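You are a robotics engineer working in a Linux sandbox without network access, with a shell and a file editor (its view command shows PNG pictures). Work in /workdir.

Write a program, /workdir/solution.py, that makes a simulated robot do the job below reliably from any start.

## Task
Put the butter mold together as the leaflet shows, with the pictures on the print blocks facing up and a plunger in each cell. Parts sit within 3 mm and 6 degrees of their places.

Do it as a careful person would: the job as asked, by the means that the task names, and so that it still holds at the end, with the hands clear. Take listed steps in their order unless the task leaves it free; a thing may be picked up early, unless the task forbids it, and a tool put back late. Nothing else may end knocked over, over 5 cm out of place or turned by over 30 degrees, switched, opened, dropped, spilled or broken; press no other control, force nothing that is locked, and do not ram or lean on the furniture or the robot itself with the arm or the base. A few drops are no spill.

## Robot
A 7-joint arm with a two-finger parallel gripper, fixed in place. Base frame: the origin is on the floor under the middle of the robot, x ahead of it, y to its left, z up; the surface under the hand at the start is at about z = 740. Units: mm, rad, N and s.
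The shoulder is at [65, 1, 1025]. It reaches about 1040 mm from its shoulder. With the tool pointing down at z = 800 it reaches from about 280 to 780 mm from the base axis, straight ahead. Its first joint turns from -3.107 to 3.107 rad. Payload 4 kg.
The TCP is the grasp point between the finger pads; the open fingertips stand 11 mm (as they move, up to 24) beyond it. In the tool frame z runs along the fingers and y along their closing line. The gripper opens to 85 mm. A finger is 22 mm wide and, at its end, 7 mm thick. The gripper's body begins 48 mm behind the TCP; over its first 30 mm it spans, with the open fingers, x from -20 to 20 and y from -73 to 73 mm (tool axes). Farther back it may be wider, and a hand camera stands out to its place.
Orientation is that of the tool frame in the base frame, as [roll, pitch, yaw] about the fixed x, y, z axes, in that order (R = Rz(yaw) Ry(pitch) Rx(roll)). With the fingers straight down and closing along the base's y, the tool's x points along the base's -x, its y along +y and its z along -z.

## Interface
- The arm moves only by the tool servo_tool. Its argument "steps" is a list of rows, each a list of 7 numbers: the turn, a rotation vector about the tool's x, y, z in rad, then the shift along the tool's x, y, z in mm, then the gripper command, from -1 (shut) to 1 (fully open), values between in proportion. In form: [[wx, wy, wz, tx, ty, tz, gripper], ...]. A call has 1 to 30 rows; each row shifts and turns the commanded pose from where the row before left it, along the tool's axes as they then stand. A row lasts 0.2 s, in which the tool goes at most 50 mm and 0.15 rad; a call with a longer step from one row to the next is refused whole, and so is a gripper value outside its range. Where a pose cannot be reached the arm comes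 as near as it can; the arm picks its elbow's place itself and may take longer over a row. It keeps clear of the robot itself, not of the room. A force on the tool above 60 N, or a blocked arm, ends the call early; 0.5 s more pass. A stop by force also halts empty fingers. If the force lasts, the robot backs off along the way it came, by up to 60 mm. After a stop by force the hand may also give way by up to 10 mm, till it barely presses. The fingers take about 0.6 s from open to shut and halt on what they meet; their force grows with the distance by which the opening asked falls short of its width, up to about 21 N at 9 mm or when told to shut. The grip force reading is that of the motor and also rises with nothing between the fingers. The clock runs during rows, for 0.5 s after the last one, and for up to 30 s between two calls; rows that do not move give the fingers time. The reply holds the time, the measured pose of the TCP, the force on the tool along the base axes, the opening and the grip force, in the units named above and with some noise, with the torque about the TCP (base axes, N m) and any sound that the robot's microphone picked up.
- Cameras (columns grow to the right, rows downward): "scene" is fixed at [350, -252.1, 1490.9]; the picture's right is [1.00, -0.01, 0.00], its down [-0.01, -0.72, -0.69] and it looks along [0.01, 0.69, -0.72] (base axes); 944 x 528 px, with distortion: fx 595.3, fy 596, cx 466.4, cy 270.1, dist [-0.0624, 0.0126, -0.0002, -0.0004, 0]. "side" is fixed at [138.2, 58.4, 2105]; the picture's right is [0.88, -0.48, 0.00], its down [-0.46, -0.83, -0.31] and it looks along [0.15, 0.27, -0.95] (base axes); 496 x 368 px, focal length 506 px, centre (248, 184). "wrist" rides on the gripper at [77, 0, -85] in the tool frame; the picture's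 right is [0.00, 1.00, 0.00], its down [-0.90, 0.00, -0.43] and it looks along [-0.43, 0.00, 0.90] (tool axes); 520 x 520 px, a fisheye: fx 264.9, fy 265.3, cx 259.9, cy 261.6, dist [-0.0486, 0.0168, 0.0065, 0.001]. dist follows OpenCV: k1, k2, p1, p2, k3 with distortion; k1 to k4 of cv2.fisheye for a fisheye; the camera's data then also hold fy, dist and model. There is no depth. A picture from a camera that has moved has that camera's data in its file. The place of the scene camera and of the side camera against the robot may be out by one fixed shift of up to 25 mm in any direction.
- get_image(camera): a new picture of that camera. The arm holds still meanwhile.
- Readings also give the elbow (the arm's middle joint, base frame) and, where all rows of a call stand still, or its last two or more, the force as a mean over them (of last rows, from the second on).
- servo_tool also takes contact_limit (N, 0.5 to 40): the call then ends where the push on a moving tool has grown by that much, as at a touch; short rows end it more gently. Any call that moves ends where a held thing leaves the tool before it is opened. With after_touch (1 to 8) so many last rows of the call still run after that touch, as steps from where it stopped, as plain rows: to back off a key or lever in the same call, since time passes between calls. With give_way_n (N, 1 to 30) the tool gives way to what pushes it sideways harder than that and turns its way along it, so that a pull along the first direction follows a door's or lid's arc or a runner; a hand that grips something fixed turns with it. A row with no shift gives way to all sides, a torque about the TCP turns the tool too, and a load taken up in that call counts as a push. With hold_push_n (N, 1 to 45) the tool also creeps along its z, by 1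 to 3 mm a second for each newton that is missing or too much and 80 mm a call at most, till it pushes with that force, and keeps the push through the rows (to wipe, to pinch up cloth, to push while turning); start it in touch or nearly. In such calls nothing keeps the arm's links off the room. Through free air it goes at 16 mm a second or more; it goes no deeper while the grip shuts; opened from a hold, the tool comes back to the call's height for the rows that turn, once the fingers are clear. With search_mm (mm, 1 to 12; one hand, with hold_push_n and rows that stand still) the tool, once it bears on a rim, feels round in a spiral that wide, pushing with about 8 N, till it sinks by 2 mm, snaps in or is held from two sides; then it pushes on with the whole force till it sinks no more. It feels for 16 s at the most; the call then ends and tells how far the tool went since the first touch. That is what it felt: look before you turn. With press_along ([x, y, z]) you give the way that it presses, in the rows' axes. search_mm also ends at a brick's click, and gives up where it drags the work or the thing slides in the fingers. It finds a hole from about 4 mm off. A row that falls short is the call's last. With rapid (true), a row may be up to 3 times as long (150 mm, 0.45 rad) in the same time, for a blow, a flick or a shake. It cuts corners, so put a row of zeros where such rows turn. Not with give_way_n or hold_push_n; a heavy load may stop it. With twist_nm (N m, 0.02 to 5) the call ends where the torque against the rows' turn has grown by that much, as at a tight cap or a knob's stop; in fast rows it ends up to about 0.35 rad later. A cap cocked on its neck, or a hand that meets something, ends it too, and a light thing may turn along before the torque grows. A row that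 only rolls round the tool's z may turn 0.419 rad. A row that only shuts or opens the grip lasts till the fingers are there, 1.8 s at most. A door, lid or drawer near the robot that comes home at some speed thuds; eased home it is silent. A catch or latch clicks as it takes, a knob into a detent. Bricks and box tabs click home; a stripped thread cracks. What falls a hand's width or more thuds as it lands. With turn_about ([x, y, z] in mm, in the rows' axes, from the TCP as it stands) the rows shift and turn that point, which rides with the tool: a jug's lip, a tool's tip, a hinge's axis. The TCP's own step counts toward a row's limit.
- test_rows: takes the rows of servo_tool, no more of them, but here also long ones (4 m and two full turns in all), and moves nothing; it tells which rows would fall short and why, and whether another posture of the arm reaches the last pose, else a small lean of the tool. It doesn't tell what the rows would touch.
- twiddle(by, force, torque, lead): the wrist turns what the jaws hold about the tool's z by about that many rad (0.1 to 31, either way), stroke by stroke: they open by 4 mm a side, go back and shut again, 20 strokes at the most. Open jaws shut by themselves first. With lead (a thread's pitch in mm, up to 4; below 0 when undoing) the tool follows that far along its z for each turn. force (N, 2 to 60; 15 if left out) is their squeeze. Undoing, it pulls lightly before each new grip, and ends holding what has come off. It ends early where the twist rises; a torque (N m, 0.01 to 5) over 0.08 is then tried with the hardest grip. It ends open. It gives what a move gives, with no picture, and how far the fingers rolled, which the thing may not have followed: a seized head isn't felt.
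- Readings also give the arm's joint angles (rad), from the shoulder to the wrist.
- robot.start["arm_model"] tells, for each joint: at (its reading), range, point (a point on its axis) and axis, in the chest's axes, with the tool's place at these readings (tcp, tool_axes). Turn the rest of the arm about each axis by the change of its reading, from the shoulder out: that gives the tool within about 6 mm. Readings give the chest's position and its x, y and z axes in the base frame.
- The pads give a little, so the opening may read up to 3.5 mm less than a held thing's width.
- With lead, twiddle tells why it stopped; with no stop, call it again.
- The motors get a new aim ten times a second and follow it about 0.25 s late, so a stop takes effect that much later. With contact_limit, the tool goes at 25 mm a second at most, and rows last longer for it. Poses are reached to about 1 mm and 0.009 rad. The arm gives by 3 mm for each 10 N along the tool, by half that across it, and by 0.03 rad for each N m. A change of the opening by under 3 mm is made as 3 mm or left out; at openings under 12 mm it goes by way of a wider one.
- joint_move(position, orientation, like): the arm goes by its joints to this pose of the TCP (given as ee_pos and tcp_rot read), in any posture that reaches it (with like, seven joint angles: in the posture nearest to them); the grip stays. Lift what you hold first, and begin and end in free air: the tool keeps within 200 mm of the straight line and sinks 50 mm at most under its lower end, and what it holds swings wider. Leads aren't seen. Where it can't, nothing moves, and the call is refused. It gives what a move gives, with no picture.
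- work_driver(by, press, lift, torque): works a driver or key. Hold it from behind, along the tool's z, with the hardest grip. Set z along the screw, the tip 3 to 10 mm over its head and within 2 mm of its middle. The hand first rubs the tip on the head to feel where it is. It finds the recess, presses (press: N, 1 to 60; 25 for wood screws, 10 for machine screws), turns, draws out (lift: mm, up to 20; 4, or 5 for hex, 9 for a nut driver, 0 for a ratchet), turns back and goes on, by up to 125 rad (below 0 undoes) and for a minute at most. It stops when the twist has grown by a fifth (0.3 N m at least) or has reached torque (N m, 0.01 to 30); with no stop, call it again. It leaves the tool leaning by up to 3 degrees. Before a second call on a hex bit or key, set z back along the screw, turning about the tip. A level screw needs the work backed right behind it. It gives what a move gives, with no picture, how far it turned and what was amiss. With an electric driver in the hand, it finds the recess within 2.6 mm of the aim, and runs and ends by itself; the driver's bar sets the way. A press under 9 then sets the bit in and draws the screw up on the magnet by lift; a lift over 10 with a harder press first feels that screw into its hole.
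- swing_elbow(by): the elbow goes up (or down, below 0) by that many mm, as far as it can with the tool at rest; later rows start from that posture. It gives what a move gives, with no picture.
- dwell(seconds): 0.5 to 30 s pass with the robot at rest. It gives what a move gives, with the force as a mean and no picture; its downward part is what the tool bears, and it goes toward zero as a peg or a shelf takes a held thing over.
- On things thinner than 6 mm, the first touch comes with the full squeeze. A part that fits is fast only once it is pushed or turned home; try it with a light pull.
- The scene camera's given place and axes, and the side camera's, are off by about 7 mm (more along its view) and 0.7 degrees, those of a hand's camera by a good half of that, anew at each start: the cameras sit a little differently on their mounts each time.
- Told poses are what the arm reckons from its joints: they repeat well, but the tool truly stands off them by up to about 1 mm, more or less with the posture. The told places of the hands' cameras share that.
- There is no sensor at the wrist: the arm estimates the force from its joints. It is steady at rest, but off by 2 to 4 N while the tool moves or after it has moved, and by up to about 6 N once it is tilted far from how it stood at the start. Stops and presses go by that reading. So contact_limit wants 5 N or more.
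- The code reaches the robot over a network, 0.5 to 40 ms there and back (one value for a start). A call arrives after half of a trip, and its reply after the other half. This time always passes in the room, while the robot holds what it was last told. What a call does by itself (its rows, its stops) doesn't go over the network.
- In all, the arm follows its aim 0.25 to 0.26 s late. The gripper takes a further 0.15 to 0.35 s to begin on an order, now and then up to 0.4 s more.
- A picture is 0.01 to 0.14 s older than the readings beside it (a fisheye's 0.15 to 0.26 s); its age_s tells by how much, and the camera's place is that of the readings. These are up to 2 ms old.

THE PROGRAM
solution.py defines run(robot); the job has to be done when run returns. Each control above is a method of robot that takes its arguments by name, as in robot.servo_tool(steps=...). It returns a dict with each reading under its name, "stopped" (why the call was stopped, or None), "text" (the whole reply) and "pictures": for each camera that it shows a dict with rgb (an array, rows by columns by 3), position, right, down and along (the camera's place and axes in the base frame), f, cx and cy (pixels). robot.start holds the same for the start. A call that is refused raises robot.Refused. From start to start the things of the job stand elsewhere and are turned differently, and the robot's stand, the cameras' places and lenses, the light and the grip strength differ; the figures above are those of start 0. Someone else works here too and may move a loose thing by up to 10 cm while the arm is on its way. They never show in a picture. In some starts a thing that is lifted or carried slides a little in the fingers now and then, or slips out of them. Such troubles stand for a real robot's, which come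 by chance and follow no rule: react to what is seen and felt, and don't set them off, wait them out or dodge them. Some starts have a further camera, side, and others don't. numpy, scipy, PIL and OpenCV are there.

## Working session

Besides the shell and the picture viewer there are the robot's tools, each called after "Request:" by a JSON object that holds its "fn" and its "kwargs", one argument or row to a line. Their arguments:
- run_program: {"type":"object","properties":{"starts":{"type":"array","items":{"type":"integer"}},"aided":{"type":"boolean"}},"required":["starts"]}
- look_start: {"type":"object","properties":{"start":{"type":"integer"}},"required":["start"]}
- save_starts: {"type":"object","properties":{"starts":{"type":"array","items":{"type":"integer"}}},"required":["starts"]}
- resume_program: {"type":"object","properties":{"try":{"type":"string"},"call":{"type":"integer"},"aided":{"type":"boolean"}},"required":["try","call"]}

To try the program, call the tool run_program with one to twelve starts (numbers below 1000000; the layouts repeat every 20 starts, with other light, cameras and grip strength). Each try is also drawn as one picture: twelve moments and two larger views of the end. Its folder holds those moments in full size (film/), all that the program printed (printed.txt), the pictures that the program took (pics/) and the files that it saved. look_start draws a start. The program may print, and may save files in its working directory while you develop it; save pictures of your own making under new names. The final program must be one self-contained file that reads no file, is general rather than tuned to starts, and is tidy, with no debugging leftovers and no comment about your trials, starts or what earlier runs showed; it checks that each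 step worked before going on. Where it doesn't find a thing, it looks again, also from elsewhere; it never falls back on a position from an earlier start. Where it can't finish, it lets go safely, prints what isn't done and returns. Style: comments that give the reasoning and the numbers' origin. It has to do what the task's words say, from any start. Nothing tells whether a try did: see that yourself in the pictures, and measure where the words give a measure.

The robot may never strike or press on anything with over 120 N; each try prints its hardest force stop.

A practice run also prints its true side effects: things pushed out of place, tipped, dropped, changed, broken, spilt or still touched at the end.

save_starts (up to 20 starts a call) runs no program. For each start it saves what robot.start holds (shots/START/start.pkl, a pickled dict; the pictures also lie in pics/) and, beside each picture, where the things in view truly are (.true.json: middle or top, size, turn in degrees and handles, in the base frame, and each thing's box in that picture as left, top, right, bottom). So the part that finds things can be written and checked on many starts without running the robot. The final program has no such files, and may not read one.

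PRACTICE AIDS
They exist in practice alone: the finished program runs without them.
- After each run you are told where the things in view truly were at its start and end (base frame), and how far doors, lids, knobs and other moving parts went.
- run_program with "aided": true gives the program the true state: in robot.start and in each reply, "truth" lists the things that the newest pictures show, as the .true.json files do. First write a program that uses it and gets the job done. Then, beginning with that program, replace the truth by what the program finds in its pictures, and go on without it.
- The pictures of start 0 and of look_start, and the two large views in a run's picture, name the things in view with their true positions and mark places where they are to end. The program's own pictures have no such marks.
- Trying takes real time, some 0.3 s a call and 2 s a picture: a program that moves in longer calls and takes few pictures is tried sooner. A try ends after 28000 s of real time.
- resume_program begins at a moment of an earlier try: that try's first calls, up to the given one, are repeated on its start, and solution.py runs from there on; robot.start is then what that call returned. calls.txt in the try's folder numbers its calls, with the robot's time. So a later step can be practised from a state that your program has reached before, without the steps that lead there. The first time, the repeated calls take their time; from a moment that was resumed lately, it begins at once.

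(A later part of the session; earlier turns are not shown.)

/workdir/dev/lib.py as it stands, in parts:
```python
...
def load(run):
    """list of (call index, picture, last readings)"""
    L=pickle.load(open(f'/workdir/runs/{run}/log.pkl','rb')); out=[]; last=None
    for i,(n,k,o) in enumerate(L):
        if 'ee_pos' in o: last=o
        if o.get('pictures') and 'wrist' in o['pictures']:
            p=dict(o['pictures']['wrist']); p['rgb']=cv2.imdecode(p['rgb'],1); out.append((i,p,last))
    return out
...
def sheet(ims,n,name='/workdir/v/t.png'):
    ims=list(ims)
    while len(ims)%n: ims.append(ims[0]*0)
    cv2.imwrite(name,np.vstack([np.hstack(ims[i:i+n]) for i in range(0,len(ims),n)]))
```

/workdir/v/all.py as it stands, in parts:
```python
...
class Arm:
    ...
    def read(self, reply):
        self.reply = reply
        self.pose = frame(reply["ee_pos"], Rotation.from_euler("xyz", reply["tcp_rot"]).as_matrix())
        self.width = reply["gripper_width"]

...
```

Request:
{"fn": "run_program", "kwargs": {
  "starts": [1,2,3,4,6,7,8,9,10,11],
  "aided": true
}}

```text
start 1: the program ran to its end; ended at 96 s after 49 calls; force stops 0; side effects: none; picture: runs/006_start1/film.png
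truly, at the start (base frame, mm): marble mold base middle [437.0, 477.0, 752.0], turned -51.0 degrees; print block middle [479.0, 175.0, 754.0], turned -45.0 degrees; print block middle [529.0, 225.0, 754.0], turned -45.0 degrees; print block middle [578.0, 274.0, 754.0], turned -45.0 degrees; print block middle [710.0, 370.0, 750.0], turned 68.0 degrees; grooved side board middle [99.0, 715.0, 775.0], turned 41.0 degrees; grooved side board middle [138.0, 670.0, 775.0], turned 41.0 degrees; mold divider middle [107.0, 537.0, 777.0], turned 41.0 degrees; mold divider middle [149.0, 573.0, 777.0], turned 41.0 degrees; mold divider middle [191.0, 609.0, 777.0], turned 41.0 degrees; mold divider middle [232.0, 645.0, 777.0], turned 41.0 degrees; mold divider middle [274.0, 681.0, 777.0], turned 41.0 degrees; mold clamp middle [585.0, 103.0, 771.0], turned 132.0 degrees; mold clamp middle [706.0, 189.0, 771.0], turned -45.0 degrees; butter plunger middle [535.0, 120.0, 780.0], turned -45.0 degrees; butter plunger middle [584.0, 170.0, 780.0], turned -45.0 degrees
truly, at the end (base frame, mm): marble mold base middle [437.0, 477.0, 752.0], turned -51.0 degrees; print block middle [479.0, 175.0, 754.0], turned -45.0 degrees; print block middle [529.0, 225.0, 754.0], turned -45.0 degrees; print block middle [578.0, 274.0, 754.0], turned -45.0 degrees; print block middle [710.0, 370.0, 750.0], turned 68.0 degrees; grooved side board middle [99.0, 715.0, 775.0], turned 41.0 degrees; grooved side board middle [138.0, 670.0, 775.0], turned 41.0 degrees; mold divider middle [107.0, 537.0, 777.0], turned 41.0 degrees; mold divider middle [149.0, 573.0, 777.0], turned 41.0 degrees; mold divider middle [191.0, 609.0, 777.0], turned 41.0 degrees; mold divider middle [232.0, 645.0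, 777.0], turned 41.0 degrees; mold divider middle [274.0, 681.0, 777.0], turned 41.0 degrees; mold clamp middle [585.0, 103.0, 771.0], turned 132.0 degrees; mold clamp middle [706.0, 189.0, 771.0], turned -45.0 degrees; butter plunger middle [535.0, 120.0, 780.0], turned -45.0 degrees; butter plunger middle [584.0, 170.0, 780.0], turned -45.0 degrees
[ 0.74  0.04 -0.12  1.73  0.01  1.02  0.  ]

start 2: the program ran to its end; ended at 96 s after 49 calls; force stops 0; side effects: none; picture: runs/006_start2/film.png
truly, at the start (base frame, mm): marble mold base middle [458.0, 417.0, 752.0], turned -48.0 degrees; print block middle [509.0, 137.0, 754.0], turned -47.0 degrees; print block middle [560.0, 185.0, 754.0], turned -47.0 degrees; print block middle [611.0, 233.0, 754.0], turned -47.0 degrees; print block middle [775.0, 309.0, 750.0], turned -100.0 degrees; grooved side board middle [136.0, 664.0, 775.0], turned 43.0 degrees; grooved side board middle [177.0, 620.0, 775.0], turned 43.0 degrees; mold divider middle [152.0, 487.0, 777.0], turned 43.0 degrees; mold divider middle [192.0, 524.0, 777.0], turned 43.0 degrees; mold divider middle [232.0, 562.0, 777.0], turned 43.0 degrees; mold divider middle [272.0, 600.0, 777.0], turned 43.0 degrees; mold divider middle [312.0, 638.0, 777.0], turned 43.0 degrees; mold clamp middle [679.0, 48.0, 769.0], turned 73.0 degrees; mold clamp middle [736.0, 144.0, 771.0], turned -47.0 degrees; butter plunger middle [547.0, 89.0, 780.0], turned 141.0 degrees; butter plunger middle [613.0, 128.0, 780.0], turned -47.0 degrees
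truly, at the end (base frame, mm): marble mold base middle [458.0, 417.0, 752.0], turned -48.0 degrees; print block middle [509.0, 137.0, 754.0], turned -47.0 degrees; print block middle [560.0, 185.0, 754.0], turned -47.0 degrees; print block middle [611.0, 233.0, 754.0], turned -47.0 degrees; print block middle [775.0, 309.0, 750.0], turned -100.0 degrees; grooved side board middle [136.0, 664.0, 775.0], turned 43.0 degrees; grooved side board middle [177.0, 620.0, 775.0], turned 43.0 degrees; mold divider middle [152.0, 487.0, 777.0], turned 43.0 degrees; mold divider middle [192.0, 524.0, 777.0], turned 43.0 degrees; mold divider middle [232.0, 562.0, 777.0], turned 43.0 degrees; mold divider middle [272.0, 600.0, 777.0], turned 43.0 degrees; mold divider middle [312.0, 638.0, 777.0], turned 43.0 degrees; mold clamp middle [679.0, 48.0, 769.0], turned 73.0 degrees; mold clamp middle [736.0, 144.0, 771.0], turned -47.0 degrees; butter plunger middle [547.0, 89.0, 780.0], turned 141.0 degrees; butter plunger middle [613.0, 128.0, 780.0], turned -47.0 degrees
[ 0.91  0.04  0.12  1.74 -0.01  1.02  0.01]

start 3: the program ran to its end; ended at 94 s after 49 calls; force stops 0; side effects: none; picture: runs/006_start3/film.png
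truly, at the start (base frame, mm): marble mold base middle [490.0, 313.0, 752.0], turned 23.0 degrees; print block middle [550.0, 105.0, 754.0], turned -45.0 degrees; print block middle [600.0, 154.0, 754.0], turned -45.0 degrees; print block middle [649.0, 204.0, 754.0], turned -45.0 degrees; print block middle [699.0, 253.0, 754.0], turned -45.0 degrees; grooved side board middle [180.0, 584.0, 775.0], turned 51.0 degrees; grooved side board middle [226.0, 546.0, 775.0], turned 51.0 degrees; mold divider middle [219.0, 410.0, 777.0], turned 51.0 degrees; mold divider middle [253.0, 453.0, 777.0], turned 51.0 degrees; mold divider middle [288.0, 496.0, 777.0], turned 51.0 degrees; mold divider middle [323.0, 538.0, 777.0], turned 51.0 degrees; mold divider middle [358.0, 581.0, 777.0], turned 51.0 degrees; mold clamp middle [684.0, 27.0, 771.0], turned -45.0 degrees; mold clamp middle [807.0, 150.0, 771.0], turned 175.0 degrees; butter plunger middle [601.0, 37.0, 780.0], turned -77.0 degrees; butter plunger middle [655.0, 99.0, 780.0], turned -45.0 degrees
truly, at the end (base frame, mm): marble mold base middle [490.0, 313.0, 752.0], turned 23.0 degrees; print block middle [550.0, 105.0, 754.0], turned -45.0 degrees; print block middle [600.0, 154.0, 754.0], turned -45.0 degrees; print block middle [649.0, 204.0, 754.0], turned -45.0 degrees; print block middle [699.0, 253.0, 754.0], turned -45.0 degrees; grooved side board middle [180.0, 584.0, 775.0], turned 51.0 degrees; grooved side board middle [226.0, 546.0, 775.0], turned 51.0 degrees; mold divider middle [219.0, 410.0, 777.0], turned 51.0 degrees; mold divider middle [253.0, 453.0, 777.0], turned 51.0 degrees; mold divider middle [288.0, 496.0, 777.0], turned 51.0 degrees; mold divider middle [323.0, 538.0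, 777.0], turned 51.0 degrees; mold divider middle [358.0, 581.0, 777.0], turned 51.0 degrees; mold clamp middle [684.0, 27.0, 771.0], turned -45.0 degrees; mold clamp middle [807.0, 150.0, 771.0], turned 175.0 degrees; butter plunger middle [601.0, 37.0, 780.0], turned -77.0 degrees; butter plunger middle [655.0, 99.0, 780.0], turned -45.0 degrees
[ 0.44  0.04 -0.15  1.74  0.01  1.01 -0.  ]

start 4: the program ran to its end; ended at 94 s after 49 calls; force stops 0; side effects: none; picture: runs/006_start4/film.png
truly, at the start (base frame, mm): marble mold base middle [561.0, -32.0, 752.0], turned -90.0 degrees; print block middle [363.0, -265.0, 754.0], turned -90.0 degrees; print block middle [433.0, -265.0, 754.0], turned -90.0 degrees; print block middle [503.0, -265.0, 754.0], turned -90.0 degrees; print block middle [651.0, -264.0, 750.0], turned -154.0 degrees; grooved side board middle [466.0, 376.0, 775.0], turned 4.0 degrees; grooved side board middle [470.0, 316.0, 775.0], turned 4.0 degrees; mold divider middle [366.0, 229.0, 777.0], turned 4.0 degrees; mold divider middle [421.0, 233.0, 777.0], turned 4.0 degrees; mold divider middle [475.0, 236.0, 777.0], turned 4.0 degrees; mold divider middle [530.0, 240.0, 777.0], turned 4.0 degrees; mold divider middle [585.0, 243.0, 777.0], turned 4.0 degrees; mold clamp middle [369.0, -401.0, 771.0], turned 71.0 degrees; mold clamp middle [588.0, -449.0, 769.0], turned 82.0 degrees; butter plunger middle [363.0, -343.0, 780.0], turned -90.0 degrees; butter plunger middle [467.0, -430.0, 780.0], turned -27.0 degrees
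truly, at the end (base frame, mm): marble mold base middle [561.0, -32.0, 752.0], turned -90.0 degrees; print block middle [363.0, -265.0, 754.0], turned -90.0 degrees; print block middle [433.0, -265.0, 754.0], turned -90.0 degrees; print block middle [503.0, -265.0, 754.0], turned -90.0 degrees; print block middle [651.0, -264.0, 750.0], turned -154.0 degrees; grooved side board middle [466.0, 376.0, 775.0], turned 4.0 degrees; grooved side board middle [470.0, 316.0, 775.0], turned 4.0 degrees; mold divider middle [366.0, 229.0, 777.0], turned 4.0 degrees; mold divider middle [421.0, 233.0, 777.0], turned 4.0 degrees; mold divider middle [475.0, 236.0, 777.0], turned 4.0 degrees; mold divider middle [530.0, 240.0, 777.0], turned 4.0 degrees; mold divider middle [585.0, 243.0, 777.0], turned 4.0 degrees; mold clamp middle [369.0, -401.0, 771.0], turned 71.0 degrees; mold clamp middle [588.0, -449.0, 769.0], turned 82.0 degrees; butter plunger middle [363.0, -343.0, 780.0], turned -90.0 degrees; butter plunger middle [467.0, -430.0, 780.0], turned -27.0 degrees
[-0.2   0.04 -0.18  1.73  0.01  1.01 -0.01]

start 6: the program ran to its end; ended at 93 s after 49 calls; force stops 0; side effects: none; picture: runs/006_start6/film.png
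truly, at the start (base frame, mm): marble mold base middle [471.0, 332.0, 752.0], turned 63.0 degrees; print block middle [582.0, 65.0, 754.0], turned -48.0 degrees; print block middle [633.0, 112.0, 754.0], turned -48.0 degrees; print block middle [685.0, 159.0, 754.0], turned -48.0 degrees; print block middle [748.0, 202.0, 754.0], turned 67.0 degrees; grooved side board middle [200.0, 564.0, 775.0], turned 58.0 degrees; grooved side board middle [251.0, 531.0, 775.0], turned 58.0 degrees; mold divider middle [259.0, 396.0, 777.0], turned 58.0 degrees; mold divider middle [289.0, 442.0, 777.0], turned 58.0 degrees; mold divider middle [318.0, 488.0, 777.0], turned 58.0 degrees; mold divider middle [348.0, 535.0, 777.0], turned 58.0 degrees; mold divider middle [377.0, 581.0, 777.0], turned 58.0 degrees; mold clamp middle [885.0, 114.0, 767.0], turned 31.0 degrees; mold clamp middle [833.0, 82.0, 771.0], turned 79.0 degrees; butter plunger middle [634.0, 7.0, 780.0], turned -48.0 degrees; butter plunger middle [712.0, 20.0, 780.0], turned 140.0 degrees
truly, at the end (base frame, mm): marble mold base middle [471.0, 332.0, 752.0], turned 63.0 degrees; print block middle [582.0, 65.0, 754.0], turned -48.0 degrees; print block middle [633.0, 112.0, 754.0], turned -48.0 degrees; print block middle [685.0, 159.0, 754.0], turned -48.0 degrees; print block middle [748.0, 202.0, 754.0], turned 67.0 degrees; grooved side board middle [200.0, 564.0, 775.0], turned 58.0 degrees; grooved side board middle [251.0, 531.0, 775.0], turned 58.0 degrees; mold divider middle [259.0, 396.0, 777.0], turned 58.0 degrees; mold divider middle [289.0, 442.0, 777.0], turned 58.0 degrees; mold divider middle [318.0, 488.0, 777.0], turned 58.0 degrees; mold divider middle [348.0, 535.0, 777.0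], turned 58.0 degrees; mold divider middle [377.0, 581.0, 777.0], turned 58.0 degrees; mold clamp middle [885.0, 114.0, 767.0], turned 31.0 degrees; mold clamp middle [833.0, 82.0, 771.0], turned 79.0 degrees; butter plunger middle [634.0, 7.0, 780.0], turned -48.0 degrees; butter plunger middle [712.0, 20.0, 780.0], turned 140.0 degrees
[ 0.38  0.04 -0.18  1.73  0.01  1.02 -0.  ]

start 7: the program ran to its end; ended at 96 s after 49 calls; force stops 0; side effects: none; picture: runs/006_start7/film.png
truly, at the start (base frame, mm): marble mold base middle [434.0, 386.0, 752.0], turned -143.0 degrees; print block middle [479.0, 175.0, 754.0], turned -45.0 degrees; print block middle [529.0, 225.0, 754.0], turned -45.0 degrees; print block middle [578.0, 274.0, 754.0], turned -45.0 degrees; print block middle [757.0, 418.0, 750.0], turned 156.0 degrees; grooved side board middle [110.0, 672.0, 775.0], turned 42.0 degrees; grooved side board middle [151.0, 627.0, 775.0], turned 42.0 degrees; mold divider middle [123.0, 494.0, 777.0], turned 42.0 degrees; mold divider middle [164.0, 531.0, 777.0], turned 42.0 degrees; mold divider middle [204.0, 568.0, 777.0], turned 42.0 degrees; mold divider middle [245.0, 605.0, 777.0], turned 42.0 degrees; mold divider middle [286.0, 642.0, 777.0], turned 42.0 degrees; mold clamp middle [643.0, 111.0, 771.0], turned 0.0 degrees; mold clamp middle [763.0, 204.0, 769.0], turned 57.0 degrees; butter plunger middle [535.0, 120.0, 780.0], turned -45.0 degrees; butter plunger middle [584.0, 170.0, 780.0], turned -45.0 degrees
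truly, at the end (base frame, mm): marble mold base middle [434.0, 386.0, 752.0], turned -143.0 degrees; print block middle [479.0, 175.0, 754.0], turned -45.0 degrees; print block middle [529.0, 225.0, 754.0], turned -45.0 degrees; print block middle [578.0, 274.0, 754.0], turned -45.0 degrees; print block middle [757.0, 418.0, 750.0], turned 156.0 degrees; grooved side board middle [110.0, 672.0, 775.0], turned 42.0 degrees; grooved side board middle [151.0, 627.0, 775.0], turned 42.0 degrees; mold divider middle [123.0, 494.0, 777.0], turned 42.0 degrees; mold divider middle [164.0, 531.0, 777.0], turned 42.0 degrees; mold divider middle [204.0, 568.0, 777.0], turned 42.0 degrees; mold divider middle [245.0, 605.0, 777.0], turned 42.0 degrees; mold divider middle [286.0, 642.0, 777.0], turned 42.0 degrees; mold clamp middle [643.0, 111.0, 771.0], turned 0.0 degrees; mold clamp middle [763.0, 204.0, 769.0], turned 57.0 degrees; butter plunger middle [535.0, 120.0, 780.0], turned -45.0 degrees; butter plunger middle [584.0, 170.0, 780.0], turned -45.0 degrees
[ 0.68  0.04 -0.12  1.73  0.01  1.02 -0.01]

start 8: the program ran to its end; ended at 92 s after 49 calls; force stops 0; side effects: none; picture: runs/006_start8/film.png
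truly, at the start (base frame, mm): marble mold base middle [272.0, 481.0, 752.0], turned 45.0 degrees; print block middle [412.0, 175.0, 754.0], turned -46.0 degrees; print block middle [462.0, 224.0, 754.0], turned -46.0 degrees; print block middle [512.0, 273.0, 754.0], turned -46.0 degrees; print block middle [668.0, 399.0, 750.0], turned -135.0 degrees; grooved side board middle [30.0, 715.0, 775.0], turned 41.0 degrees; grooved side board middle [70.0, 670.0, 775.0], turned 41.0 degrees; mold divider middle [40.0, 537.0, 777.0], turned 41.0 degrees; mold divider middle [81.0, 573.0, 777.0], turned 41.0 degrees; mold divider middle [123.0, 609.0, 777.0], turned 41.0 degrees; mold divider middle [164.0, 646.0, 777.0], turned 41.0 degrees; mold divider middle [205.0, 682.0, 777.0], turned 41.0 degrees; mold clamp middle [542.0, 79.0, 771.0], turned 89.0 degrees; mold clamp middle [643.0, 150.0, 771.0], turned 132.0 degrees; butter plunger middle [466.0, 119.0, 780.0], turned -46.0 degrees; butter plunger middle [516.0, 168.0, 780.0], turned -46.0 degrees
truly, at the end (base frame, mm): marble mold base middle [272.0, 481.0, 752.0], turned 45.0 degrees; print block middle [412.0, 175.0, 754.0], turned -46.0 degrees; print block middle [462.0, 224.0, 754.0], turned -46.0 degrees; print block middle [512.0, 273.0, 754.0], turned -46.0 degrees; print block middle [668.0, 399.0, 750.0], turned -135.0 degrees; grooved side board middle [30.0, 715.0, 775.0], turned 41.0 degrees; grooved side board middle [70.0, 670.0, 775.0], turned 41.0 degrees; mold divider middle [40.0, 537.0, 777.0], turned 41.0 degrees; mold divider middle [81.0, 573.0, 777.0], turned 41.0 degrees; mold divider middle [123.0, 609.0, 777.0], turned 41.0 degrees; mold divider middle [164.0, 646.0, 777.0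], turned 41.0 degrees; mold divider middle [205.0, 682.0, 777.0], turned 41.0 degrees; mold clamp middle [542.0, 79.0, 771.0], turned 89.0 degrees; mold clamp middle [643.0, 150.0, 771.0], turned 132.0 degrees; butter plunger middle [466.0, 119.0, 780.0], turned -46.0 degrees; butter plunger middle [516.0, 168.0, 780.0], turned -46.0 degrees
[ 1.13  0.04  0.11  1.74 -0.01  1.02  0.02]

start 9: the program ran to its end; ended at 94 s after 49 calls; force stops 0; side effects: none; picture: runs/006_start9/film.png
truly, at the start (base frame, mm): marble mold base middle [348.0, 454.0, 752.0], turned 133.0 degrees; print block middle [408.0, 170.0, 754.0], turned -46.0 degrees; print block middle [458.0, 219.0, 754.0], turned -46.0 degrees; print block middle [508.0, 268.0, 754.0], turned -46.0 degrees; print block middle [645.0, 420.0, 750.0], turned 15.0 degrees; grooved side board middle [39.0, 694.0, 775.0], turned 48.0 degrees; grooved side board middle [83.0, 654.0, 775.0], turned 48.0 degrees; mold divider middle [68.0, 519.0, 777.0], turned 48.0 degrees; mold divider middle [105.0, 559.0, 777.0], turned 48.0 degrees; mold divider middle [142.0, 600.0, 777.0], turned 48.0 degrees; mold divider middle [180.0, 641.0, 777.0], turned 48.0 degrees; mold divider middle [217.0, 681.0, 777.0], turned 48.0 degrees; mold clamp middle [575.0, 91.0, 769.0], turned -111.0 degrees; mold clamp middle [620.0, 178.0, 771.0], turned 146.0 degrees; butter plunger middle [508.0, 57.0, 780.0], turned 79.0 degrees; butter plunger middle [512.0, 163.0, 780.0], turned -46.0 degrees
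truly, at the end (base frame, mm): marble mold base middle [348.0, 454.0, 752.0], turned 133.0 degrees; print block middle [408.0, 170.0, 754.0], turned -46.0 degrees; print block middle [458.0, 219.0, 754.0], turned -46.0 degrees; print block middle [508.0, 268.0, 754.0], turned -46.0 degrees; print block middle [645.0, 420.0, 750.0], turned 15.0 degrees; grooved side board middle [39.0, 694.0, 775.0], turned 48.0 degrees; grooved side board middle [83.0, 654.0, 775.0], turned 48.0 degrees; mold divider middle [68.0, 519.0, 777.0], turned 48.0 degrees; mold divider middle [105.0, 559.0, 777.0], turned 48.0 degrees; mold divider middle [142.0, 600.0, 777.0], turned 48.0 degrees; mold divider middle [180.0, 641.0, 777.0], turned 48.0 degrees; mold divider middle [217.0, 681.0, 777.0], turned 48.0 degrees; mold clamp middle [575.0, 91.0, 769.0], turned -111.0 degrees; mold clamp middle [620.0, 178.0, 771.0], turned 146.0 degrees; butter plunger middle [508.0, 57.0, 780.0], turned 79.0 degrees; butter plunger middle [512.0, 163.0, 780.0], turned -46.0 degrees
[ 0.98  0.04  0.05  1.74 -0.    1.02  0.01]

start 10: the program ran to its end; ended at 95 s after 49 calls; force stops 0; side effects: none; picture: runs/006_start10/film.png
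truly, at the start (base frame, mm): marble mold base middle [475.0, 68.0, 752.0], turned -92.0 degrees; print block middle [363.0, -165.0, 754.0], turned -90.0 degrees; print block middle [433.0, -165.0, 754.0], turned -90.0 degrees; print block middle [503.0, -165.0, 754.0], turned -90.0 degrees; print block middle [756.0, -257.0, 750.0], turned 52.0 degrees; grooved side board middle [466.0, 488.0, 775.0], turned 4.0 degrees; grooved side board middle [471.0, 428.0, 775.0], turned 4.0 degrees; mold divider middle [367.0, 340.0, 777.0], turned 4.0 degrees; mold divider middle [422.0, 344.0, 777.0], turned 4.0 degrees; mold divider middle [477.0, 348.0, 777.0], turned 4.0 degrees; mold divider middle [532.0, 353.0, 777.0], turned 4.0 degrees; mold divider middle [586.0, 357.0, 777.0], turned 4.0 degrees; mold clamp middle [346.0, -330.0, 769.0], turned -74.0 degrees; mold clamp middle [537.0, -332.0, 771.0], turned -109.0 degrees; butter plunger middle [363.0, -243.0, 780.0], turned -90.0 degrees; butter plunger middle [438.0, -269.0, 780.0], turned -102.0 degrees
truly, at the end (base frame, mm): marble mold base middle [475.0, 68.0, 752.0], turned -92.0 degrees; print block middle [363.0, -165.0, 754.0], turned -90.0 degrees; print block middle [433.0, -165.0, 754.0], turned -90.0 degrees; print block middle [503.0, -165.0, 754.0], turned -90.0 degrees; print block middle [756.0, -257.0, 750.0], turned 52.0 degrees; grooved side board middle [466.0, 488.0, 775.0], turned 4.0 degrees; grooved side board middle [471.0, 428.0, 775.0], turned 4.0 degrees; mold divider middle [367.0, 340.0, 777.0], turned 4.0 degrees; mold divider middle [422.0, 344.0, 777.0], turned 4.0 degrees; mold divider middle [477.0, 348.0, 777.0], turned 4.0 degrees; mold divider middle [532.0,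 353.0, 777.0], turned 4.0 degrees; mold divider middle [586.0, 357.0, 777.0], turned 4.0 degrees; mold clamp middle [346.0, -330.0, 769.0], turned -74.0 degrees; mold clamp middle [537.0, -332.0, 771.0], turned -109.0 degrees; butter plunger middle [363.0, -243.0, 780.0], turned -90.0 degrees; butter plunger middle [438.0, -269.0, 780.0], turned -102.0 degrees
[ 0.25  0.03  0.22  1.75 -0.01  1.01  0.02]

start 11: the program ran to its end; ended at 95 s after 49 calls; force stops 0; side effects: none; picture: runs/006_start11/film.png
truly, at the start (base frame, mm): marble mold base middle [477.0, 308.0, 752.0], turned -16.0 degrees; print block middle [535.0, 37.0, 754.0], turned -45.0 degrees; print block middle [584.0, 86.0, 754.0], turned -45.0 degrees; print block middle [634.0, 136.0, 754.0], turned -45.0 degrees; print block middle [837.0, 209.0, 750.0], turned 126.0 degrees; grooved side board middle [165.0, 570.0, 775.0], turned 41.0 degrees; grooved side board middle [204.0, 524.0, 775.0], turned 41.0 degrees; mold divider middle [172.0, 392.0, 777.0], turned 41.0 degrees; mold divider middle [214.0, 428.0, 777.0], turned 41.0 degrees; mold divider middle [256.0, 464.0, 777.0], turned 41.0 degrees; mold divider middle [298.0, 499.0, 777.0], turned 41.0 degrees; mold divider middle [339.0, 535.0, 777.0], turned 41.0 degrees; mold clamp middle [669.0, -41.0, 771.0], turned -45.0 degrees; mold clamp middle [738.0, -12.0, 771.0], turned -46.0 degrees; butter plunger middle [578.0, -7.0, 780.0], turned -22.0 degrees; butter plunger middle [639.0, 31.0, 780.0], turned -45.0 degrees
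truly, at the end (base frame, mm): marble mold base middle [477.0, 308.0, 752.0], turned -16.0 degrees; print block middle [535.0, 37.0, 754.0], turned -45.0 degrees; print block middle [584.0, 86.0, 754.0], turned -45.0 degrees; print block middle [634.0, 136.0, 754.0], turned -45.0 degrees; print block middle [837.0, 209.0, 750.0], turned 126.0 degrees; grooved side board middle [165.0, 570.0, 775.0], turned 41.0 degrees; grooved side board middle [204.0, 524.0, 775.0], turned 41.0 degrees; mold divider middle [172.0, 392.0, 777.0], turned 41.0 degrees; mold divider middle [214.0, 428.0, 777.0], turned 41.0 degrees; mold divider middle [256.0, 464.0, 777.0], turned 41.0 degrees; mold divider middle [298.0, 499.0, 777.0], turned 41.0 degrees; mold divider middle [339.0, 535.0, 777.0], turned 41.0 degrees; mold clamp middle [669.0, -41.0, 771.0], turned -45.0 degrees; mold clamp middle [738.0, -12.0, 771.0], turned -46.0 degrees; butter plunger middle [578.0, -7.0, 780.0], turned -22.0 degrees; butter plunger middle [639.0, 31.0, 780.0], turned -45.0 degrees
[ 0.73  0.04  0.1   1.74 -0.01  1.02  0.01]
```

Request:
{"fn": "run_program", "kwargs": {
  "starts": [0,5,12,13,14,15,16,17,18,19],
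  "aided": true
}}

```text
start 0: the program ran to its end; ended at 92 s after 49 calls; force stops 0; side effects: none; picture: runs/007_start0/film.png
truly, at the start (base frame, mm): marble mold base middle [281.0, 454.0, 752.0], turned 1.0 degrees; print block middle [360.0, 209.0, 754.0], turned -42.0 degrees; print block middle [408.0, 261.0, 754.0], turned -42.0 degrees; print block middle [455.0, 312.0, 754.0], turned -42.0 degrees; print block middle [674.0, 396.0, 750.0], turned 118.0 degrees; grooved side board middle [-9.0, 739.0, 775.0], turned 45.0 degrees; grooved side board middle [33.0, 697.0, 775.0], turned 45.0 degrees; mold divider middle [13.0, 562.0, 777.0], turned 45.0 degrees; mold divider middle [52.0, 601.0, 777.0], turned 45.0 degrees; mold divider middle [90.0, 640.0, 777.0], turned 45.0 degrees; mold divider middle [129.0, 680.0, 777.0], turned 45.0 degrees; mold divider middle [168.0, 719.0, 777.0], turned 45.0 degrees; mold clamp middle [655.0, 303.0, 767.0], turned -134.0 degrees; mold clamp middle [568.0, 228.0, 771.0], turned 164.0 degrees; butter plunger middle [418.0, 156.0, 780.0], turned -42.0 degrees; butter plunger middle [471.0, 235.0, 780.0], turned -155.0 degrees
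truly, at the end (base frame, mm): marble mold base middle [281.0, 454.0, 752.0], turned 1.0 degrees; print block middle [360.0, 209.0, 754.0], turned -42.0 degrees; print block middle [408.0, 261.0, 754.0], turned -42.0 degrees; print block middle [455.0, 312.0, 754.0], turned -42.0 degrees; print block middle [674.0, 396.0, 750.0], turned 118.0 degrees; grooved side board middle [-9.0, 739.0, 775.0], turned 45.0 degrees; grooved side board middle [33.0, 697.0, 775.0], turned 45.0 degrees; mold divider middle [13.0, 562.0, 777.0], turned 45.0 degrees; mold divider middle [52.0, 601.0, 777.0], turned 45.0 degrees; mold divider middle [90.0, 640.0, 777.0], turned 45.0 degrees; mold divider middle [129.0, 680.0, 777.0], turned 45.0 degrees; mold divider middle [168.0, 719.0, 777.0], turned 45.0 degrees; mold clamp middle [655.0, 303.0, 767.0], turned -134.0 degrees; mold clamp middle [568.0, 228.0, 771.0], turned 164.0 degrees; butter plunger middle [418.0, 156.0, 780.0], turned -42.0 degrees; butter plunger middle [471.0, 235.0, 780.0], turned -155.0 degrees
[ 1.05  0.04  0.04  1.74 -0.    1.02  0.01]

start 5: the program ran to its end; ended at 96 s after 49 calls; force stops 0; side effects: none; picture: runs/007_start5/film.png
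truly, at the start (base frame, mm): marble mold base middle [523.0, -68.0, 752.0], turned 83.0 degrees; print block middle [363.0, -315.0, 754.0], turned -90.0 degrees; print block middle [433.0, -315.0, 754.0], turned -90.0 degrees; print block middle [503.0, -315.0, 754.0], turned -90.0 degrees; print block middle [756.0, -389.0, 750.0], turned 162.0 degrees; grooved side board middle [483.0, 337.0, 775.0], turned -3.0 degrees; grooved side board middle [479.0, 277.0, 775.0], turned -3.0 degrees; mold divider middle [365.0, 204.0, 777.0], turned -3.0 degrees; mold divider middle [420.0, 201.0, 777.0], turned -3.0 degrees; mold divider middle [474.0, 197.0, 777.0], turned -3.0 degrees; mold divider middle [529.0, 194.0, 777.0], turned -3.0 degrees; mold divider middle [584.0, 191.0, 777.0], turned -3.0 degrees; mold clamp middle [486.0, -496.0, 771.0], turned -89.0 degrees; mold clamp middle [533.0, -465.0, 771.0], turned -90.0 degrees; butter plunger middle [363.0, -393.0, 780.0], turned -90.0 degrees; butter plunger middle [433.0, -393.0, 780.0], turned -90.0 degrees
truly, at the end (base frame, mm): marble mold base middle [523.0, -68.0, 752.0], turned 83.0 degrees; print block middle [363.0, -315.0, 754.0], turned -90.0 degrees; print block middle [433.0, -315.0, 754.0], turned -90.0 degrees; print block middle [503.0, -315.0, 754.0], turned -90.0 degrees; print block middle [756.0, -389.0, 750.0], turned 162.0 degrees; grooved side board middle [483.0, 337.0, 775.0], turned -3.0 degrees; grooved side board middle [479.0, 277.0, 775.0], turned -3.0 degrees; mold divider middle [365.0, 204.0, 777.0], turned -3.0 degrees; mold divider middle [420.0, 201.0, 777.0], turned -3.0 degrees; mold divider middle [474.0, 197.0, 777.0], turned -3.0 degrees; mold divider middle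 [529.0, 194.0, 777.0], turned -3.0 degrees; mold divider middle [584.0, 191.0, 777.0], turned -3.0 degrees; mold clamp middle [486.0, -496.0, 771.0], turned -89.0 degrees; mold clamp middle [533.0, -465.0, 771.0], turned -90.0 degrees; butter plunger middle [363.0, -393.0, 780.0], turned -90.0 degrees; butter plunger middle [433.0, -393.0, 780.0], turned -90.0 degrees
[ 0.04  0.04  0.12  1.74 -0.02  1.02  0.02]

start 12: the program ran to its end; ended at 96 s after 49 calls; force stops 0; side effects: none; picture: runs/007_start12/film.png
truly, at the start (base frame, mm): marble mold base middle [482.0, -177.0, 752.0], turned -176.0 degrees; print block middle [353.0, -325.0, 754.0], turned -88.0 degrees; print block middle [423.0, -322.0, 754.0], turned -88.0 degrees; print block middle [493.0, -320.0, 754.0], turned -88.0 degrees; print block middle [563.0, -318.0, 754.0], turned -88.0 degrees; grooved side board middle [440.0, 313.0, 775.0], turned 10.0 degrees; grooved side board middle [451.0, 254.0, 775.0], turned 10.0 degrees; mold divider middle [358.0, 156.0, 777.0], turned 10.0 degrees; mold divider middle [412.0, 166.0, 777.0], turned 10.0 degrees; mold divider middle [466.0, 176.0, 777.0], turned 10.0 degrees; mold divider middle [520.0, 186.0, 777.0], turned 10.0 degrees; mold divider middle [574.0, 196.0, 777.0], turned 10.0 degrees; mold clamp middle [369.0, -473.0, 771.0], turned 58.0 degrees; mold clamp middle [503.0, -481.0, 771.0], turned 128.0 degrees; butter plunger middle [355.0, -403.0, 780.0], turned -88.0 degrees; butter plunger middle [425.0, -400.0, 780.0], turned -88.0 degrees
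truly, at the end (base frame, mm): marble mold base middle [482.0, -177.0, 752.0], turned -176.0 degrees; print block middle [353.0, -325.0, 754.0], turned -88.0 degrees; print block middle [423.0, -322.0, 754.0], turned -88.0 degrees; print block middle [493.0, -320.0, 754.0], turned -88.0 degrees; print block middle [563.0, -318.0, 754.0], turned -88.0 degrees; grooved side board middle [440.0, 313.0, 775.0], turned 10.0 degrees; grooved side board middle [451.0, 254.0, 775.0], turned 10.0 degrees; mold divider middle [358.0, 156.0, 777.0], turned 10.0 degrees; mold divider middle [412.0, 166.0, 777.0], turned 10.0 degrees; mold divider middle [466.0, 176.0, 777.0], turned 10.0 degrees; mold divider middle [520.0, 186.0, 777.0], turned 10.0 degrees; mold divider middle [574.0, 196.0, 777.0], turned 10.0 degrees; mold clamp middle [369.0, -473.0, 771.0], turned 58.0 degrees; mold clamp middle [503.0, -481.0, 771.0], turned 128.0 degrees; butter plunger middle [355.0, -403.0, 780.0], turned -88.0 degrees; butter plunger middle [425.0, -400.0, 780.0], turned -88.0 degrees
[-0.31  0.04 -0.08  1.74  0.01  1.02 -0.01]

start 13: the program ran to its end; ended at 95 s after 49 calls; force stops 0; side effects: none; picture: runs/007_start13/film.png
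truly, at the start (base frame, mm): marble mold base middle [381.0, 434.0, 752.0], turned -45.0 degrees; print block middle [444.0, 140.0, 754.0], turned -45.0 degrees; print block middle [494.0, 190.0, 754.0], turned -45.0 degrees; print block middle [543.0, 239.0, 754.0], turned -45.0 degrees; print block middle [746.0, 278.0, 750.0], turned -173.0 degrees; grooved side board middle [46.0, 673.0, 775.0], turned 45.0 degrees; grooved side board middle [88.0, 630.0, 775.0], turned 45.0 degrees; mold divider middle [66.0, 496.0, 777.0], turned 45.0 degrees; mold divider middle [105.0, 535.0, 777.0], turned 45.0 degrees; mold divider middle [144.0, 573.0, 777.0], turned 45.0 degrees; mold divider middle [184.0, 612.0, 777.0], turned 45.0 degrees; mold divider middle [223.0, 650.0, 777.0], turned 45.0 degrees; mold clamp middle [558.0, 35.0, 771.0], turned -167.0 degrees; mold clamp middle [665.0, 135.0, 771.0], turned -51.0 degrees; butter plunger middle [499.0, 85.0, 780.0], turned -45.0 degrees; butter plunger middle [549.0, 134.0, 780.0], turned -45.0 degrees
truly, at the end (base frame, mm): marble mold base middle [381.0, 434.0, 752.0], turned -45.0 degrees; print block middle [444.0, 140.0, 754.0], turned -45.0 degrees; print block middle [494.0, 190.0, 754.0], turned -45.0 degrees; print block middle [543.0, 239.0, 754.0], turned -45.0 degrees; print block middle [746.0, 278.0, 750.0], turned -173.0 degrees; grooved side board middle [46.0, 673.0, 775.0], turned 45.0 degrees; grooved side board middle [88.0, 630.0, 775.0], turned 45.0 degrees; mold divider middle [66.0, 496.0, 777.0], turned 45.0 degrees; mold divider middle [105.0, 535.0, 777.0], turned 45.0 degrees; mold divider middle [144.0, 573.0, 777.0], turned 45.0 degrees; mold divider middle [184.0, 612.0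, 777.0], turned 45.0 degrees; mold divider middle [223.0, 650.0, 777.0], turned 45.0 degrees; mold clamp middle [558.0, 35.0, 771.0], turned -167.0 degrees; mold clamp middle [665.0, 135.0, 771.0], turned -51.0 degrees; butter plunger middle [499.0, 85.0, 780.0], turned -45.0 degrees; butter plunger middle [549.0, 134.0, 780.0], turned -45.0 degrees
[ 0.92  0.04  0.08  1.74 -0.01  1.01  0.01]

start 14: the program ran to its end; ended at 93 s after 49 calls; force stops 0; side effects: none; picture: runs/007_start14/film.png
truly, at the start (base frame, mm): marble mold base middle [322.0, 442.0, 752.0], turned -141.0 degrees; print block middle [508.0, 138.0, 754.0], turned -42.0 degrees; print block middle [555.0, 190.0, 754.0], turned -42.0 degrees; print block middle [602.0, 241.0, 754.0], turned -42.0 degrees; print block middle [728.0, 323.0, 750.0], turned -96.0 degrees; grooved side board middle [134.0, 669.0, 775.0], turned 45.0 degrees; grooved side board middle [177.0, 626.0, 775.0], turned 45.0 degrees; mold divider middle [156.0, 492.0, 777.0], turned 45.0 degrees; mold divider middle [194.0, 531.0, 777.0], turned 45.0 degrees; mold divider middle [233.0, 570.0, 777.0], turned 45.0 degrees; mold divider middle [272.0, 609.0, 777.0], turned 45.0 degrees; mold divider middle [311.0, 648.0, 777.0], turned 45.0 degrees; mold clamp middle [645.0, 66.0, 771.0], turned -42.0 degrees; mold clamp middle [785.0, 217.0, 769.0], turned 105.0 degrees; butter plunger middle [565.0, 85.0, 780.0], turned -42.0 degrees; butter plunger middle [612.0, 137.0, 780.0], turned -42.0 degrees
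truly, at the end (base frame, mm): marble mold base middle [322.0, 442.0, 752.0], turned -141.0 degrees; print block middle [508.0, 138.0, 754.0], turned -42.0 degrees; print block middle [555.0, 190.0, 754.0], turned -42.0 degrees; print block middle [602.0, 241.0, 754.0], turned -42.0 degrees; print block middle [728.0, 323.0, 750.0], turned -96.0 degrees; grooved side board middle [134.0, 669.0, 775.0], turned 45.0 degrees; grooved side board middle [177.0, 626.0, 775.0], turned 45.0 degrees; mold divider middle [156.0, 492.0, 777.0], turned 45.0 degrees; mold divider middle [194.0, 531.0, 777.0], turned 45.0 degrees; mold divider middle [233.0, 570.0, 777.0], turned 45.0 degrees; mold divider middle [272.0, 609.0, 777.0], turned 45.0 degrees; mold divider middle [311.0, 648.0, 777.0], turned 45.0 degrees; mold clamp middle [645.0, 66.0, 771.0], turned -42.0 degrees; mold clamp middle [785.0, 217.0, 769.0], turned 105.0 degrees; butter plunger middle [565.0, 85.0, 780.0], turned -42.0 degrees; butter plunger middle [612.0, 137.0, 780.0], turned -42.0 degrees
[ 0.5   0.04 -0.22  1.74  0.02  1.01 -0.01]

start 15: the program ran to its end; ended at 97 s after 49 calls; force stops 0; side effects: none; picture: runs/007_start15/film.png
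truly, at the start (base frame, mm): marble mold base middle [478.0, 79.0, 752.0], turned -132.0 degrees; print block middle [357.0, -158.0, 754.0], turned -88.0 degrees; print block middle [427.0, -156.0, 754.0], turned -88.0 degrees; print block middle [497.0, -153.0, 754.0], turned -88.0 degrees; print block middle [760.0, -216.0, 750.0], turned -68.0 degrees; grooved side board middle [442.0, 486.0, 775.0], turned 3.0 degrees; grooved side board middle [445.0, 426.0, 775.0], turned 3.0 degrees; mold divider middle [339.0, 341.0, 777.0], turned 3.0 degrees; mold divider middle [394.0, 343.0, 777.0], turned 3.0 degrees; mold divider middle [449.0, 346.0, 777.0], turned 3.0 degrees; mold divider middle [504.0, 349.0, 777.0], turned 3.0 degrees; mold divider middle [559.0, 351.0, 777.0], turned 3.0 degrees; mold clamp middle [415.0, -327.0, 769.0], turned 0.0 degrees; mold clamp middle [605.0, -306.0, 769.0], turned -144.0 degrees; butter plunger middle [360.0, -236.0, 780.0], turned -88.0 degrees; butter plunger middle [430.0, -234.0, 780.0], turned -88.0 degrees
truly, at the end (base frame, mm): marble mold base middle [478.0, 79.0, 752.0], turned -132.0 degrees; print block middle [357.0, -158.0, 754.0], turned -88.0 degrees; print block middle [427.0, -156.0, 754.0], turned -88.0 degrees; print block middle [497.0, -153.0, 754.0], turned -88.0 degrees; print block middle [760.0, -216.0, 750.0], turned -68.0 degrees; grooved side board middle [442.0, 486.0, 775.0], turned 3.0 degrees; grooved side board middle [445.0, 426.0, 775.0], turned 3.0 degrees; mold divider middle [339.0, 341.0, 777.0], turned 3.0 degrees; mold divider middle [394.0, 343.0, 777.0], turned 3.0 degrees; mold divider middle [449.0, 346.0, 777.0], turned 3.0 degrees; mold divider middle [504.0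, 349.0, 777.0], turned 3.0 degrees; mold divider middle [559.0, 351.0, 777.0], turned 3.0 degrees; mold clamp middle [415.0, -327.0, 769.0], turned 0.0 degrees; mold clamp middle [605.0, -306.0, 769.0], turned -144.0 degrees; butter plunger middle [360.0, -236.0, 780.0], turned -88.0 degrees; butter plunger middle [430.0, -234.0, 780.0], turned -88.0 degrees
[ 0.25  0.04  0.1   1.74 -0.01  1.02  0.02]

start 16: the program ran to its end; ended at 93 s after 49 calls; force stops 0; side effects: none; picture: runs/007_start16/film.png
truly, at the start (base frame, mm): marble mold base middle [399.0, 449.0, 752.0], turned -130.0 degrees; print block middle [573.0, 142.0, 754.0], turned -37.0 degrees; print block middle [615.0, 198.0, 754.0], turned -37.0 degrees; print block middle [657.0, 254.0, 754.0], turned -37.0 degrees; print block middle [699.0, 310.0, 754.0], turned -37.0 degrees; grooved side board middle [198.0, 675.0, 775.0], turned 44.0 degrees; grooved side board middle [240.0, 631.0, 775.0], turned 44.0 degrees; mold divider middle [216.0, 498.0, 777.0], turned 44.0 degrees; mold divider middle [255.0, 536.0, 777.0], turned 44.0 degrees; mold divider middle [295.0, 574.0, 777.0], turned 44.0 degrees; mold divider middle [335.0, 612.0, 777.0], turned 44.0 degrees; mold divider middle [375.0, 650.0, 777.0], turned 44.0 degrees; mold clamp middle [713.0, 74.0, 771.0], turned 75.0 degrees; mold clamp middle [781.0, 137.0, 769.0], turned 55.0 degrees; butter plunger middle [636.0, 95.0, 780.0], turned -37.0 degrees; butter plunger middle [678.0, 151.0, 780.0], turned -37.0 degrees
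truly, at the end (base frame, mm): marble mold base middle [399.0, 449.0, 752.0], turned -130.0 degrees; print block middle [573.0, 142.0, 754.0], turned -37.0 degrees; print block middle [615.0, 198.0, 754.0], turned -37.0 degrees; print block middle [657.0, 254.0, 754.0], turned -37.0 degrees; print block middle [699.0, 310.0, 754.0], turned -37.0 degrees; grooved side board middle [198.0, 675.0, 775.0], turned 44.0 degrees; grooved side board middle [240.0, 631.0, 775.0], turned 44.0 degrees; mold divider middle [216.0, 498.0, 777.0], turned 44.0 degrees; mold divider middle [255.0, 536.0, 777.0], turned 44.0 degrees; mold divider middle [295.0, 574.0, 777.0], turned 44.0 degrees; mold divider middle [335.0, 612.0, 777.0], turned 44.0 degrees; mold divider middle [375.0, 650.0, 777.0], turned 44.0 degrees; mold clamp middle [713.0, 74.0, 771.0], turned 75.0 degrees; mold clamp middle [781.0, 137.0, 769.0], turned 55.0 degrees; butter plunger middle [636.0, 95.0, 780.0], turned -37.0 degrees; butter plunger middle [678.0, 151.0, 780.0], turned -37.0 degrees
[ 0.51  0.05 -0.19  1.73  0.01  1.02 -0.  ]

start 17: the program ran to its end; ended at 95 s after 49 calls; force stops 0; side effects: none; picture: runs/007_start17/film.png
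truly, at the start (base frame, mm): marble mold base middle [427.0, 473.0, 752.0], turned 148.0 degrees; print block middle [462.0, 166.0, 754.0], turned -45.0 degrees; print block middle [511.0, 216.0, 754.0], turned -45.0 degrees; print block middle [560.0, 266.0, 754.0], turned -45.0 degrees; print block middle [712.0, 354.0, 750.0], turned -33.0 degrees; grooved side board middle [90.0, 688.0, 775.0], turned 44.0 degrees; grooved side board middle [132.0, 645.0, 775.0], turned 44.0 degrees; mold divider middle [109.0, 511.0, 777.0], turned 44.0 degrees; mold divider middle [148.0, 550.0, 777.0], turned 44.0 degrees; mold divider middle [188.0, 588.0, 777.0], turned 44.0 degrees; mold divider middle [227.0, 626.0, 777.0], turned 44.0 degrees; mold divider middle [267.0, 664.0, 777.0], turned 44.0 degrees; mold clamp middle [597.0, 89.0, 771.0], turned -45.0 degrees; mold clamp middle [694.0, 156.0, 769.0], turned -153.0 degrees; butter plunger middle [546.0, 102.0, 780.0], turned -141.0 degrees; butter plunger middle [566.0, 161.0, 780.0], turned -45.0 degrees
truly, at the end (base frame, mm): marble mold base middle [427.0, 473.0, 752.0], turned 148.0 degrees; print block middle [462.0, 166.0, 754.0], turned -45.0 degrees; print block middle [511.0, 216.0, 754.0], turned -45.0 degrees; print block middle [560.0, 266.0, 754.0], turned -45.0 degrees; print block middle [712.0, 354.0, 750.0], turned -33.0 degrees; grooved side board middle [90.0, 688.0, 775.0], turned 44.0 degrees; grooved side board middle [132.0, 645.0, 775.0], turned 44.0 degrees; mold divider middle [109.0, 511.0, 777.0], turned 44.0 degrees; mold divider middle [148.0, 550.0, 777.0], turned 44.0 degrees; mold divider middle [188.0, 588.0, 777.0], turned 44.0 degrees; mold divider middle [227.0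, 626.0, 777.0], turned 44.0 degrees; mold divider middle [267.0, 664.0, 777.0], turned 44.0 degrees; mold clamp middle [597.0, 89.0, 771.0], turned -45.0 degrees; mold clamp middle [694.0, 156.0, 769.0], turned -153.0 degrees; butter plunger middle [546.0, 102.0, 780.0], turned -141.0 degrees; butter plunger middle [566.0, 161.0, 780.0], turned -45.0 degrees
[1.02 0.04 0.   1.74 0.   1.02 0.  ]

start 18: the program ran to its end; ended at 94 s after 49 calls; force stops 0; side effects: none; picture: runs/007_start18/film.png
truly, at the start (base frame, mm): marble mold base middle [425.0, 324.0, 752.0], turned -86.0 degrees; print block middle [504.0, 71.0, 754.0], turned -48.0 degrees; print block middle [556.0, 118.0, 754.0], turned -48.0 degrees; print block middle [608.0, 164.0, 754.0], turned -48.0 degrees; print block middle [762.0, 334.0, 750.0], turned 18.0 degrees; grooved side board middle [123.0, 581.0, 775.0], turned 42.0 degrees; grooved side board middle [163.0, 537.0, 775.0], turned 42.0 degrees; mold divider middle [136.0, 403.0, 777.0], turned 42.0 degrees; mold divider middle [176.0, 440.0, 777.0], turned 42.0 degrees; mold divider middle [217.0, 477.0, 777.0], turned 42.0 degrees; mold divider middle [258.0, 514.0, 777.0], turned 42.0 degrees; mold divider middle [298.0, 552.0, 777.0], turned 42.0 degrees; mold clamp middle [633.0, -53.0, 769.0], turned 43.0 degrees; mold clamp middle [727.0, 28.0, 769.0], turned -161.0 degrees; butter plunger middle [555.0, 13.0, 780.0], turned -48.0 degrees; butter plunger middle [608.0, 59.0, 780.0], turned -48.0 degrees
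truly, at the end (base frame, mm): marble mold base middle [425.0, 324.0, 752.0], turned -86.0 degrees; print block middle [504.0, 71.0, 754.0], turned -48.0 degrees; print block middle [556.0, 118.0, 754.0], turned -48.0 degrees; print block middle [608.0, 164.0, 754.0], turned -48.0 degrees; print block middle [762.0, 334.0, 750.0], turned 18.0 degrees; grooved side board middle [123.0, 581.0, 775.0], turned 42.0 degrees; grooved side board middle [163.0, 537.0, 775.0], turned 42.0 degrees; mold divider middle [136.0, 403.0, 777.0], turned 42.0 degrees; mold divider middle [176.0, 440.0, 777.0], turned 42.0 degrees; mold divider middle [217.0, 477.0, 777.0], turned 42.0 degrees; mold divider middle [258.0, 514.0, 777.0], turned 42.0 degrees; mold divider middle [298.0, 552.0, 777.0], turned 42.0 degrees; mold clamp middle [633.0, -53.0, 769.0], turned 43.0 degrees; mold clamp middle [727.0, 28.0, 769.0], turned -161.0 degrees; butter plunger middle [555.0, 13.0, 780.0], turned -48.0 degrees; butter plunger middle [608.0, 59.0, 780.0], turned -48.0 degrees
[ 0.7   0.04  0.04  1.74 -0.01  1.01  0.02]

start 19: the program ran to its end; ended at 95 s after 49 calls; force stops 0; side effects: none; picture: runs/007_start19/film.png
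truly, at the start (base frame, mm): marble mold base middle [398.0, 333.0, 752.0], turned -124.0 degrees; print block middle [450.0, 158.0, 754.0], turned -50.0 degrees; print block middle [504.0, 204.0, 754.0], turned -50.0 degrees; print block middle [557.0, 249.0, 754.0], turned -50.0 degrees; print block middle [618.0, 299.0, 754.0], turned -87.0 degrees; grooved side board middle [71.0, 669.0, 775.0], turned 38.0 degrees; grooved side board middle [108.0, 622.0, 775.0], turned 38.0 degrees; mold divider middle [72.0, 491.0, 777.0], turned 38.0 degrees; mold divider middle [115.0, 525.0, 777.0], turned 38.0 degrees; mold divider middle [158.0, 559.0, 777.0], turned 38.0 degrees; mold divider middle [201.0, 594.0, 777.0], turned 38.0 degrees; mold divider middle [244.0, 628.0, 777.0], turned 38.0 degrees; mold clamp middle [578.0, 70.0, 771.0], turned -50.0 degrees; mold clamp middle [694.0, 123.0, 769.0], turned 3.0 degrees; butter plunger middle [501.0, 99.0, 780.0], turned -50.0 degrees; butter plunger middle [554.0, 144.0, 780.0], turned -50.0 degrees
truly, at the end (base frame, mm): marble mold base middle [398.0, 333.0, 752.0], turned -124.0 degrees; print block middle [450.0, 158.0, 754.0], turned -50.0 degrees; print block middle [504.0, 204.0, 754.0], turned -50.0 degrees; print block middle [557.0, 249.0, 754.0], turned -50.0 degrees; print block middle [618.0, 299.0, 754.0], turned -87.0 degrees; grooved side board middle [71.0, 669.0, 775.0], turned 38.0 degrees; grooved side board middle [108.0, 622.0, 775.0], turned 38.0 degrees; mold divider middle [72.0, 491.0, 777.0], turned 38.0 degrees; mold divider middle [115.0, 525.0, 777.0], turned 38.0 degrees; mold divider middle [158.0, 559.0, 777.0], turned 38.0 degrees; mold divider middle [201.0, 594.0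, 777.0], turned 38.0 degrees; mold divider middle [244.0, 628.0, 777.0], turned 38.0 degrees; mold clamp middle [578.0, 70.0, 771.0], turned -50.0 degrees; mold clamp middle [694.0, 123.0, 769.0], turned 3.0 degrees; butter plunger middle [501.0, 99.0, 780.0], turned -50.0 degrees; butter plunger middle [554.0, 144.0, 780.0], turned -50.0 degrees
[0.96 0.04 0.04 1.74 0.   1.01 0.  ]
```

```bash
cd /workdir && export OMP_NUM_THREADS=1 OPENBLAS_NUM_THREADS=1 && ls runs && cat > v/a.py <<'E'
exec(open('/workdir/dev/lib.py').read())
P=load('006_start6'); print(len(P))
sheet([cv2.resize(P[i][1]['rgb'][:,:,::-1],(400,400)) for i in (1,2,3,4,12,13,14,15,16,17,18,19,20,21,22,23)],4)
E
python3 v/a.py
```

```text
002_start0
003_start0
004_start0
005_start0
005_start12
005_start5
006_start1
006_start10
006_start11
006_start2
006_start3
006_start4
006_start6
006_start7
006_start8
006_start9
007_start0
007_start12
007_start13
007_start14
007_start15
007_start16
007_start17
007_start18
007_start19
007_start5
24
```

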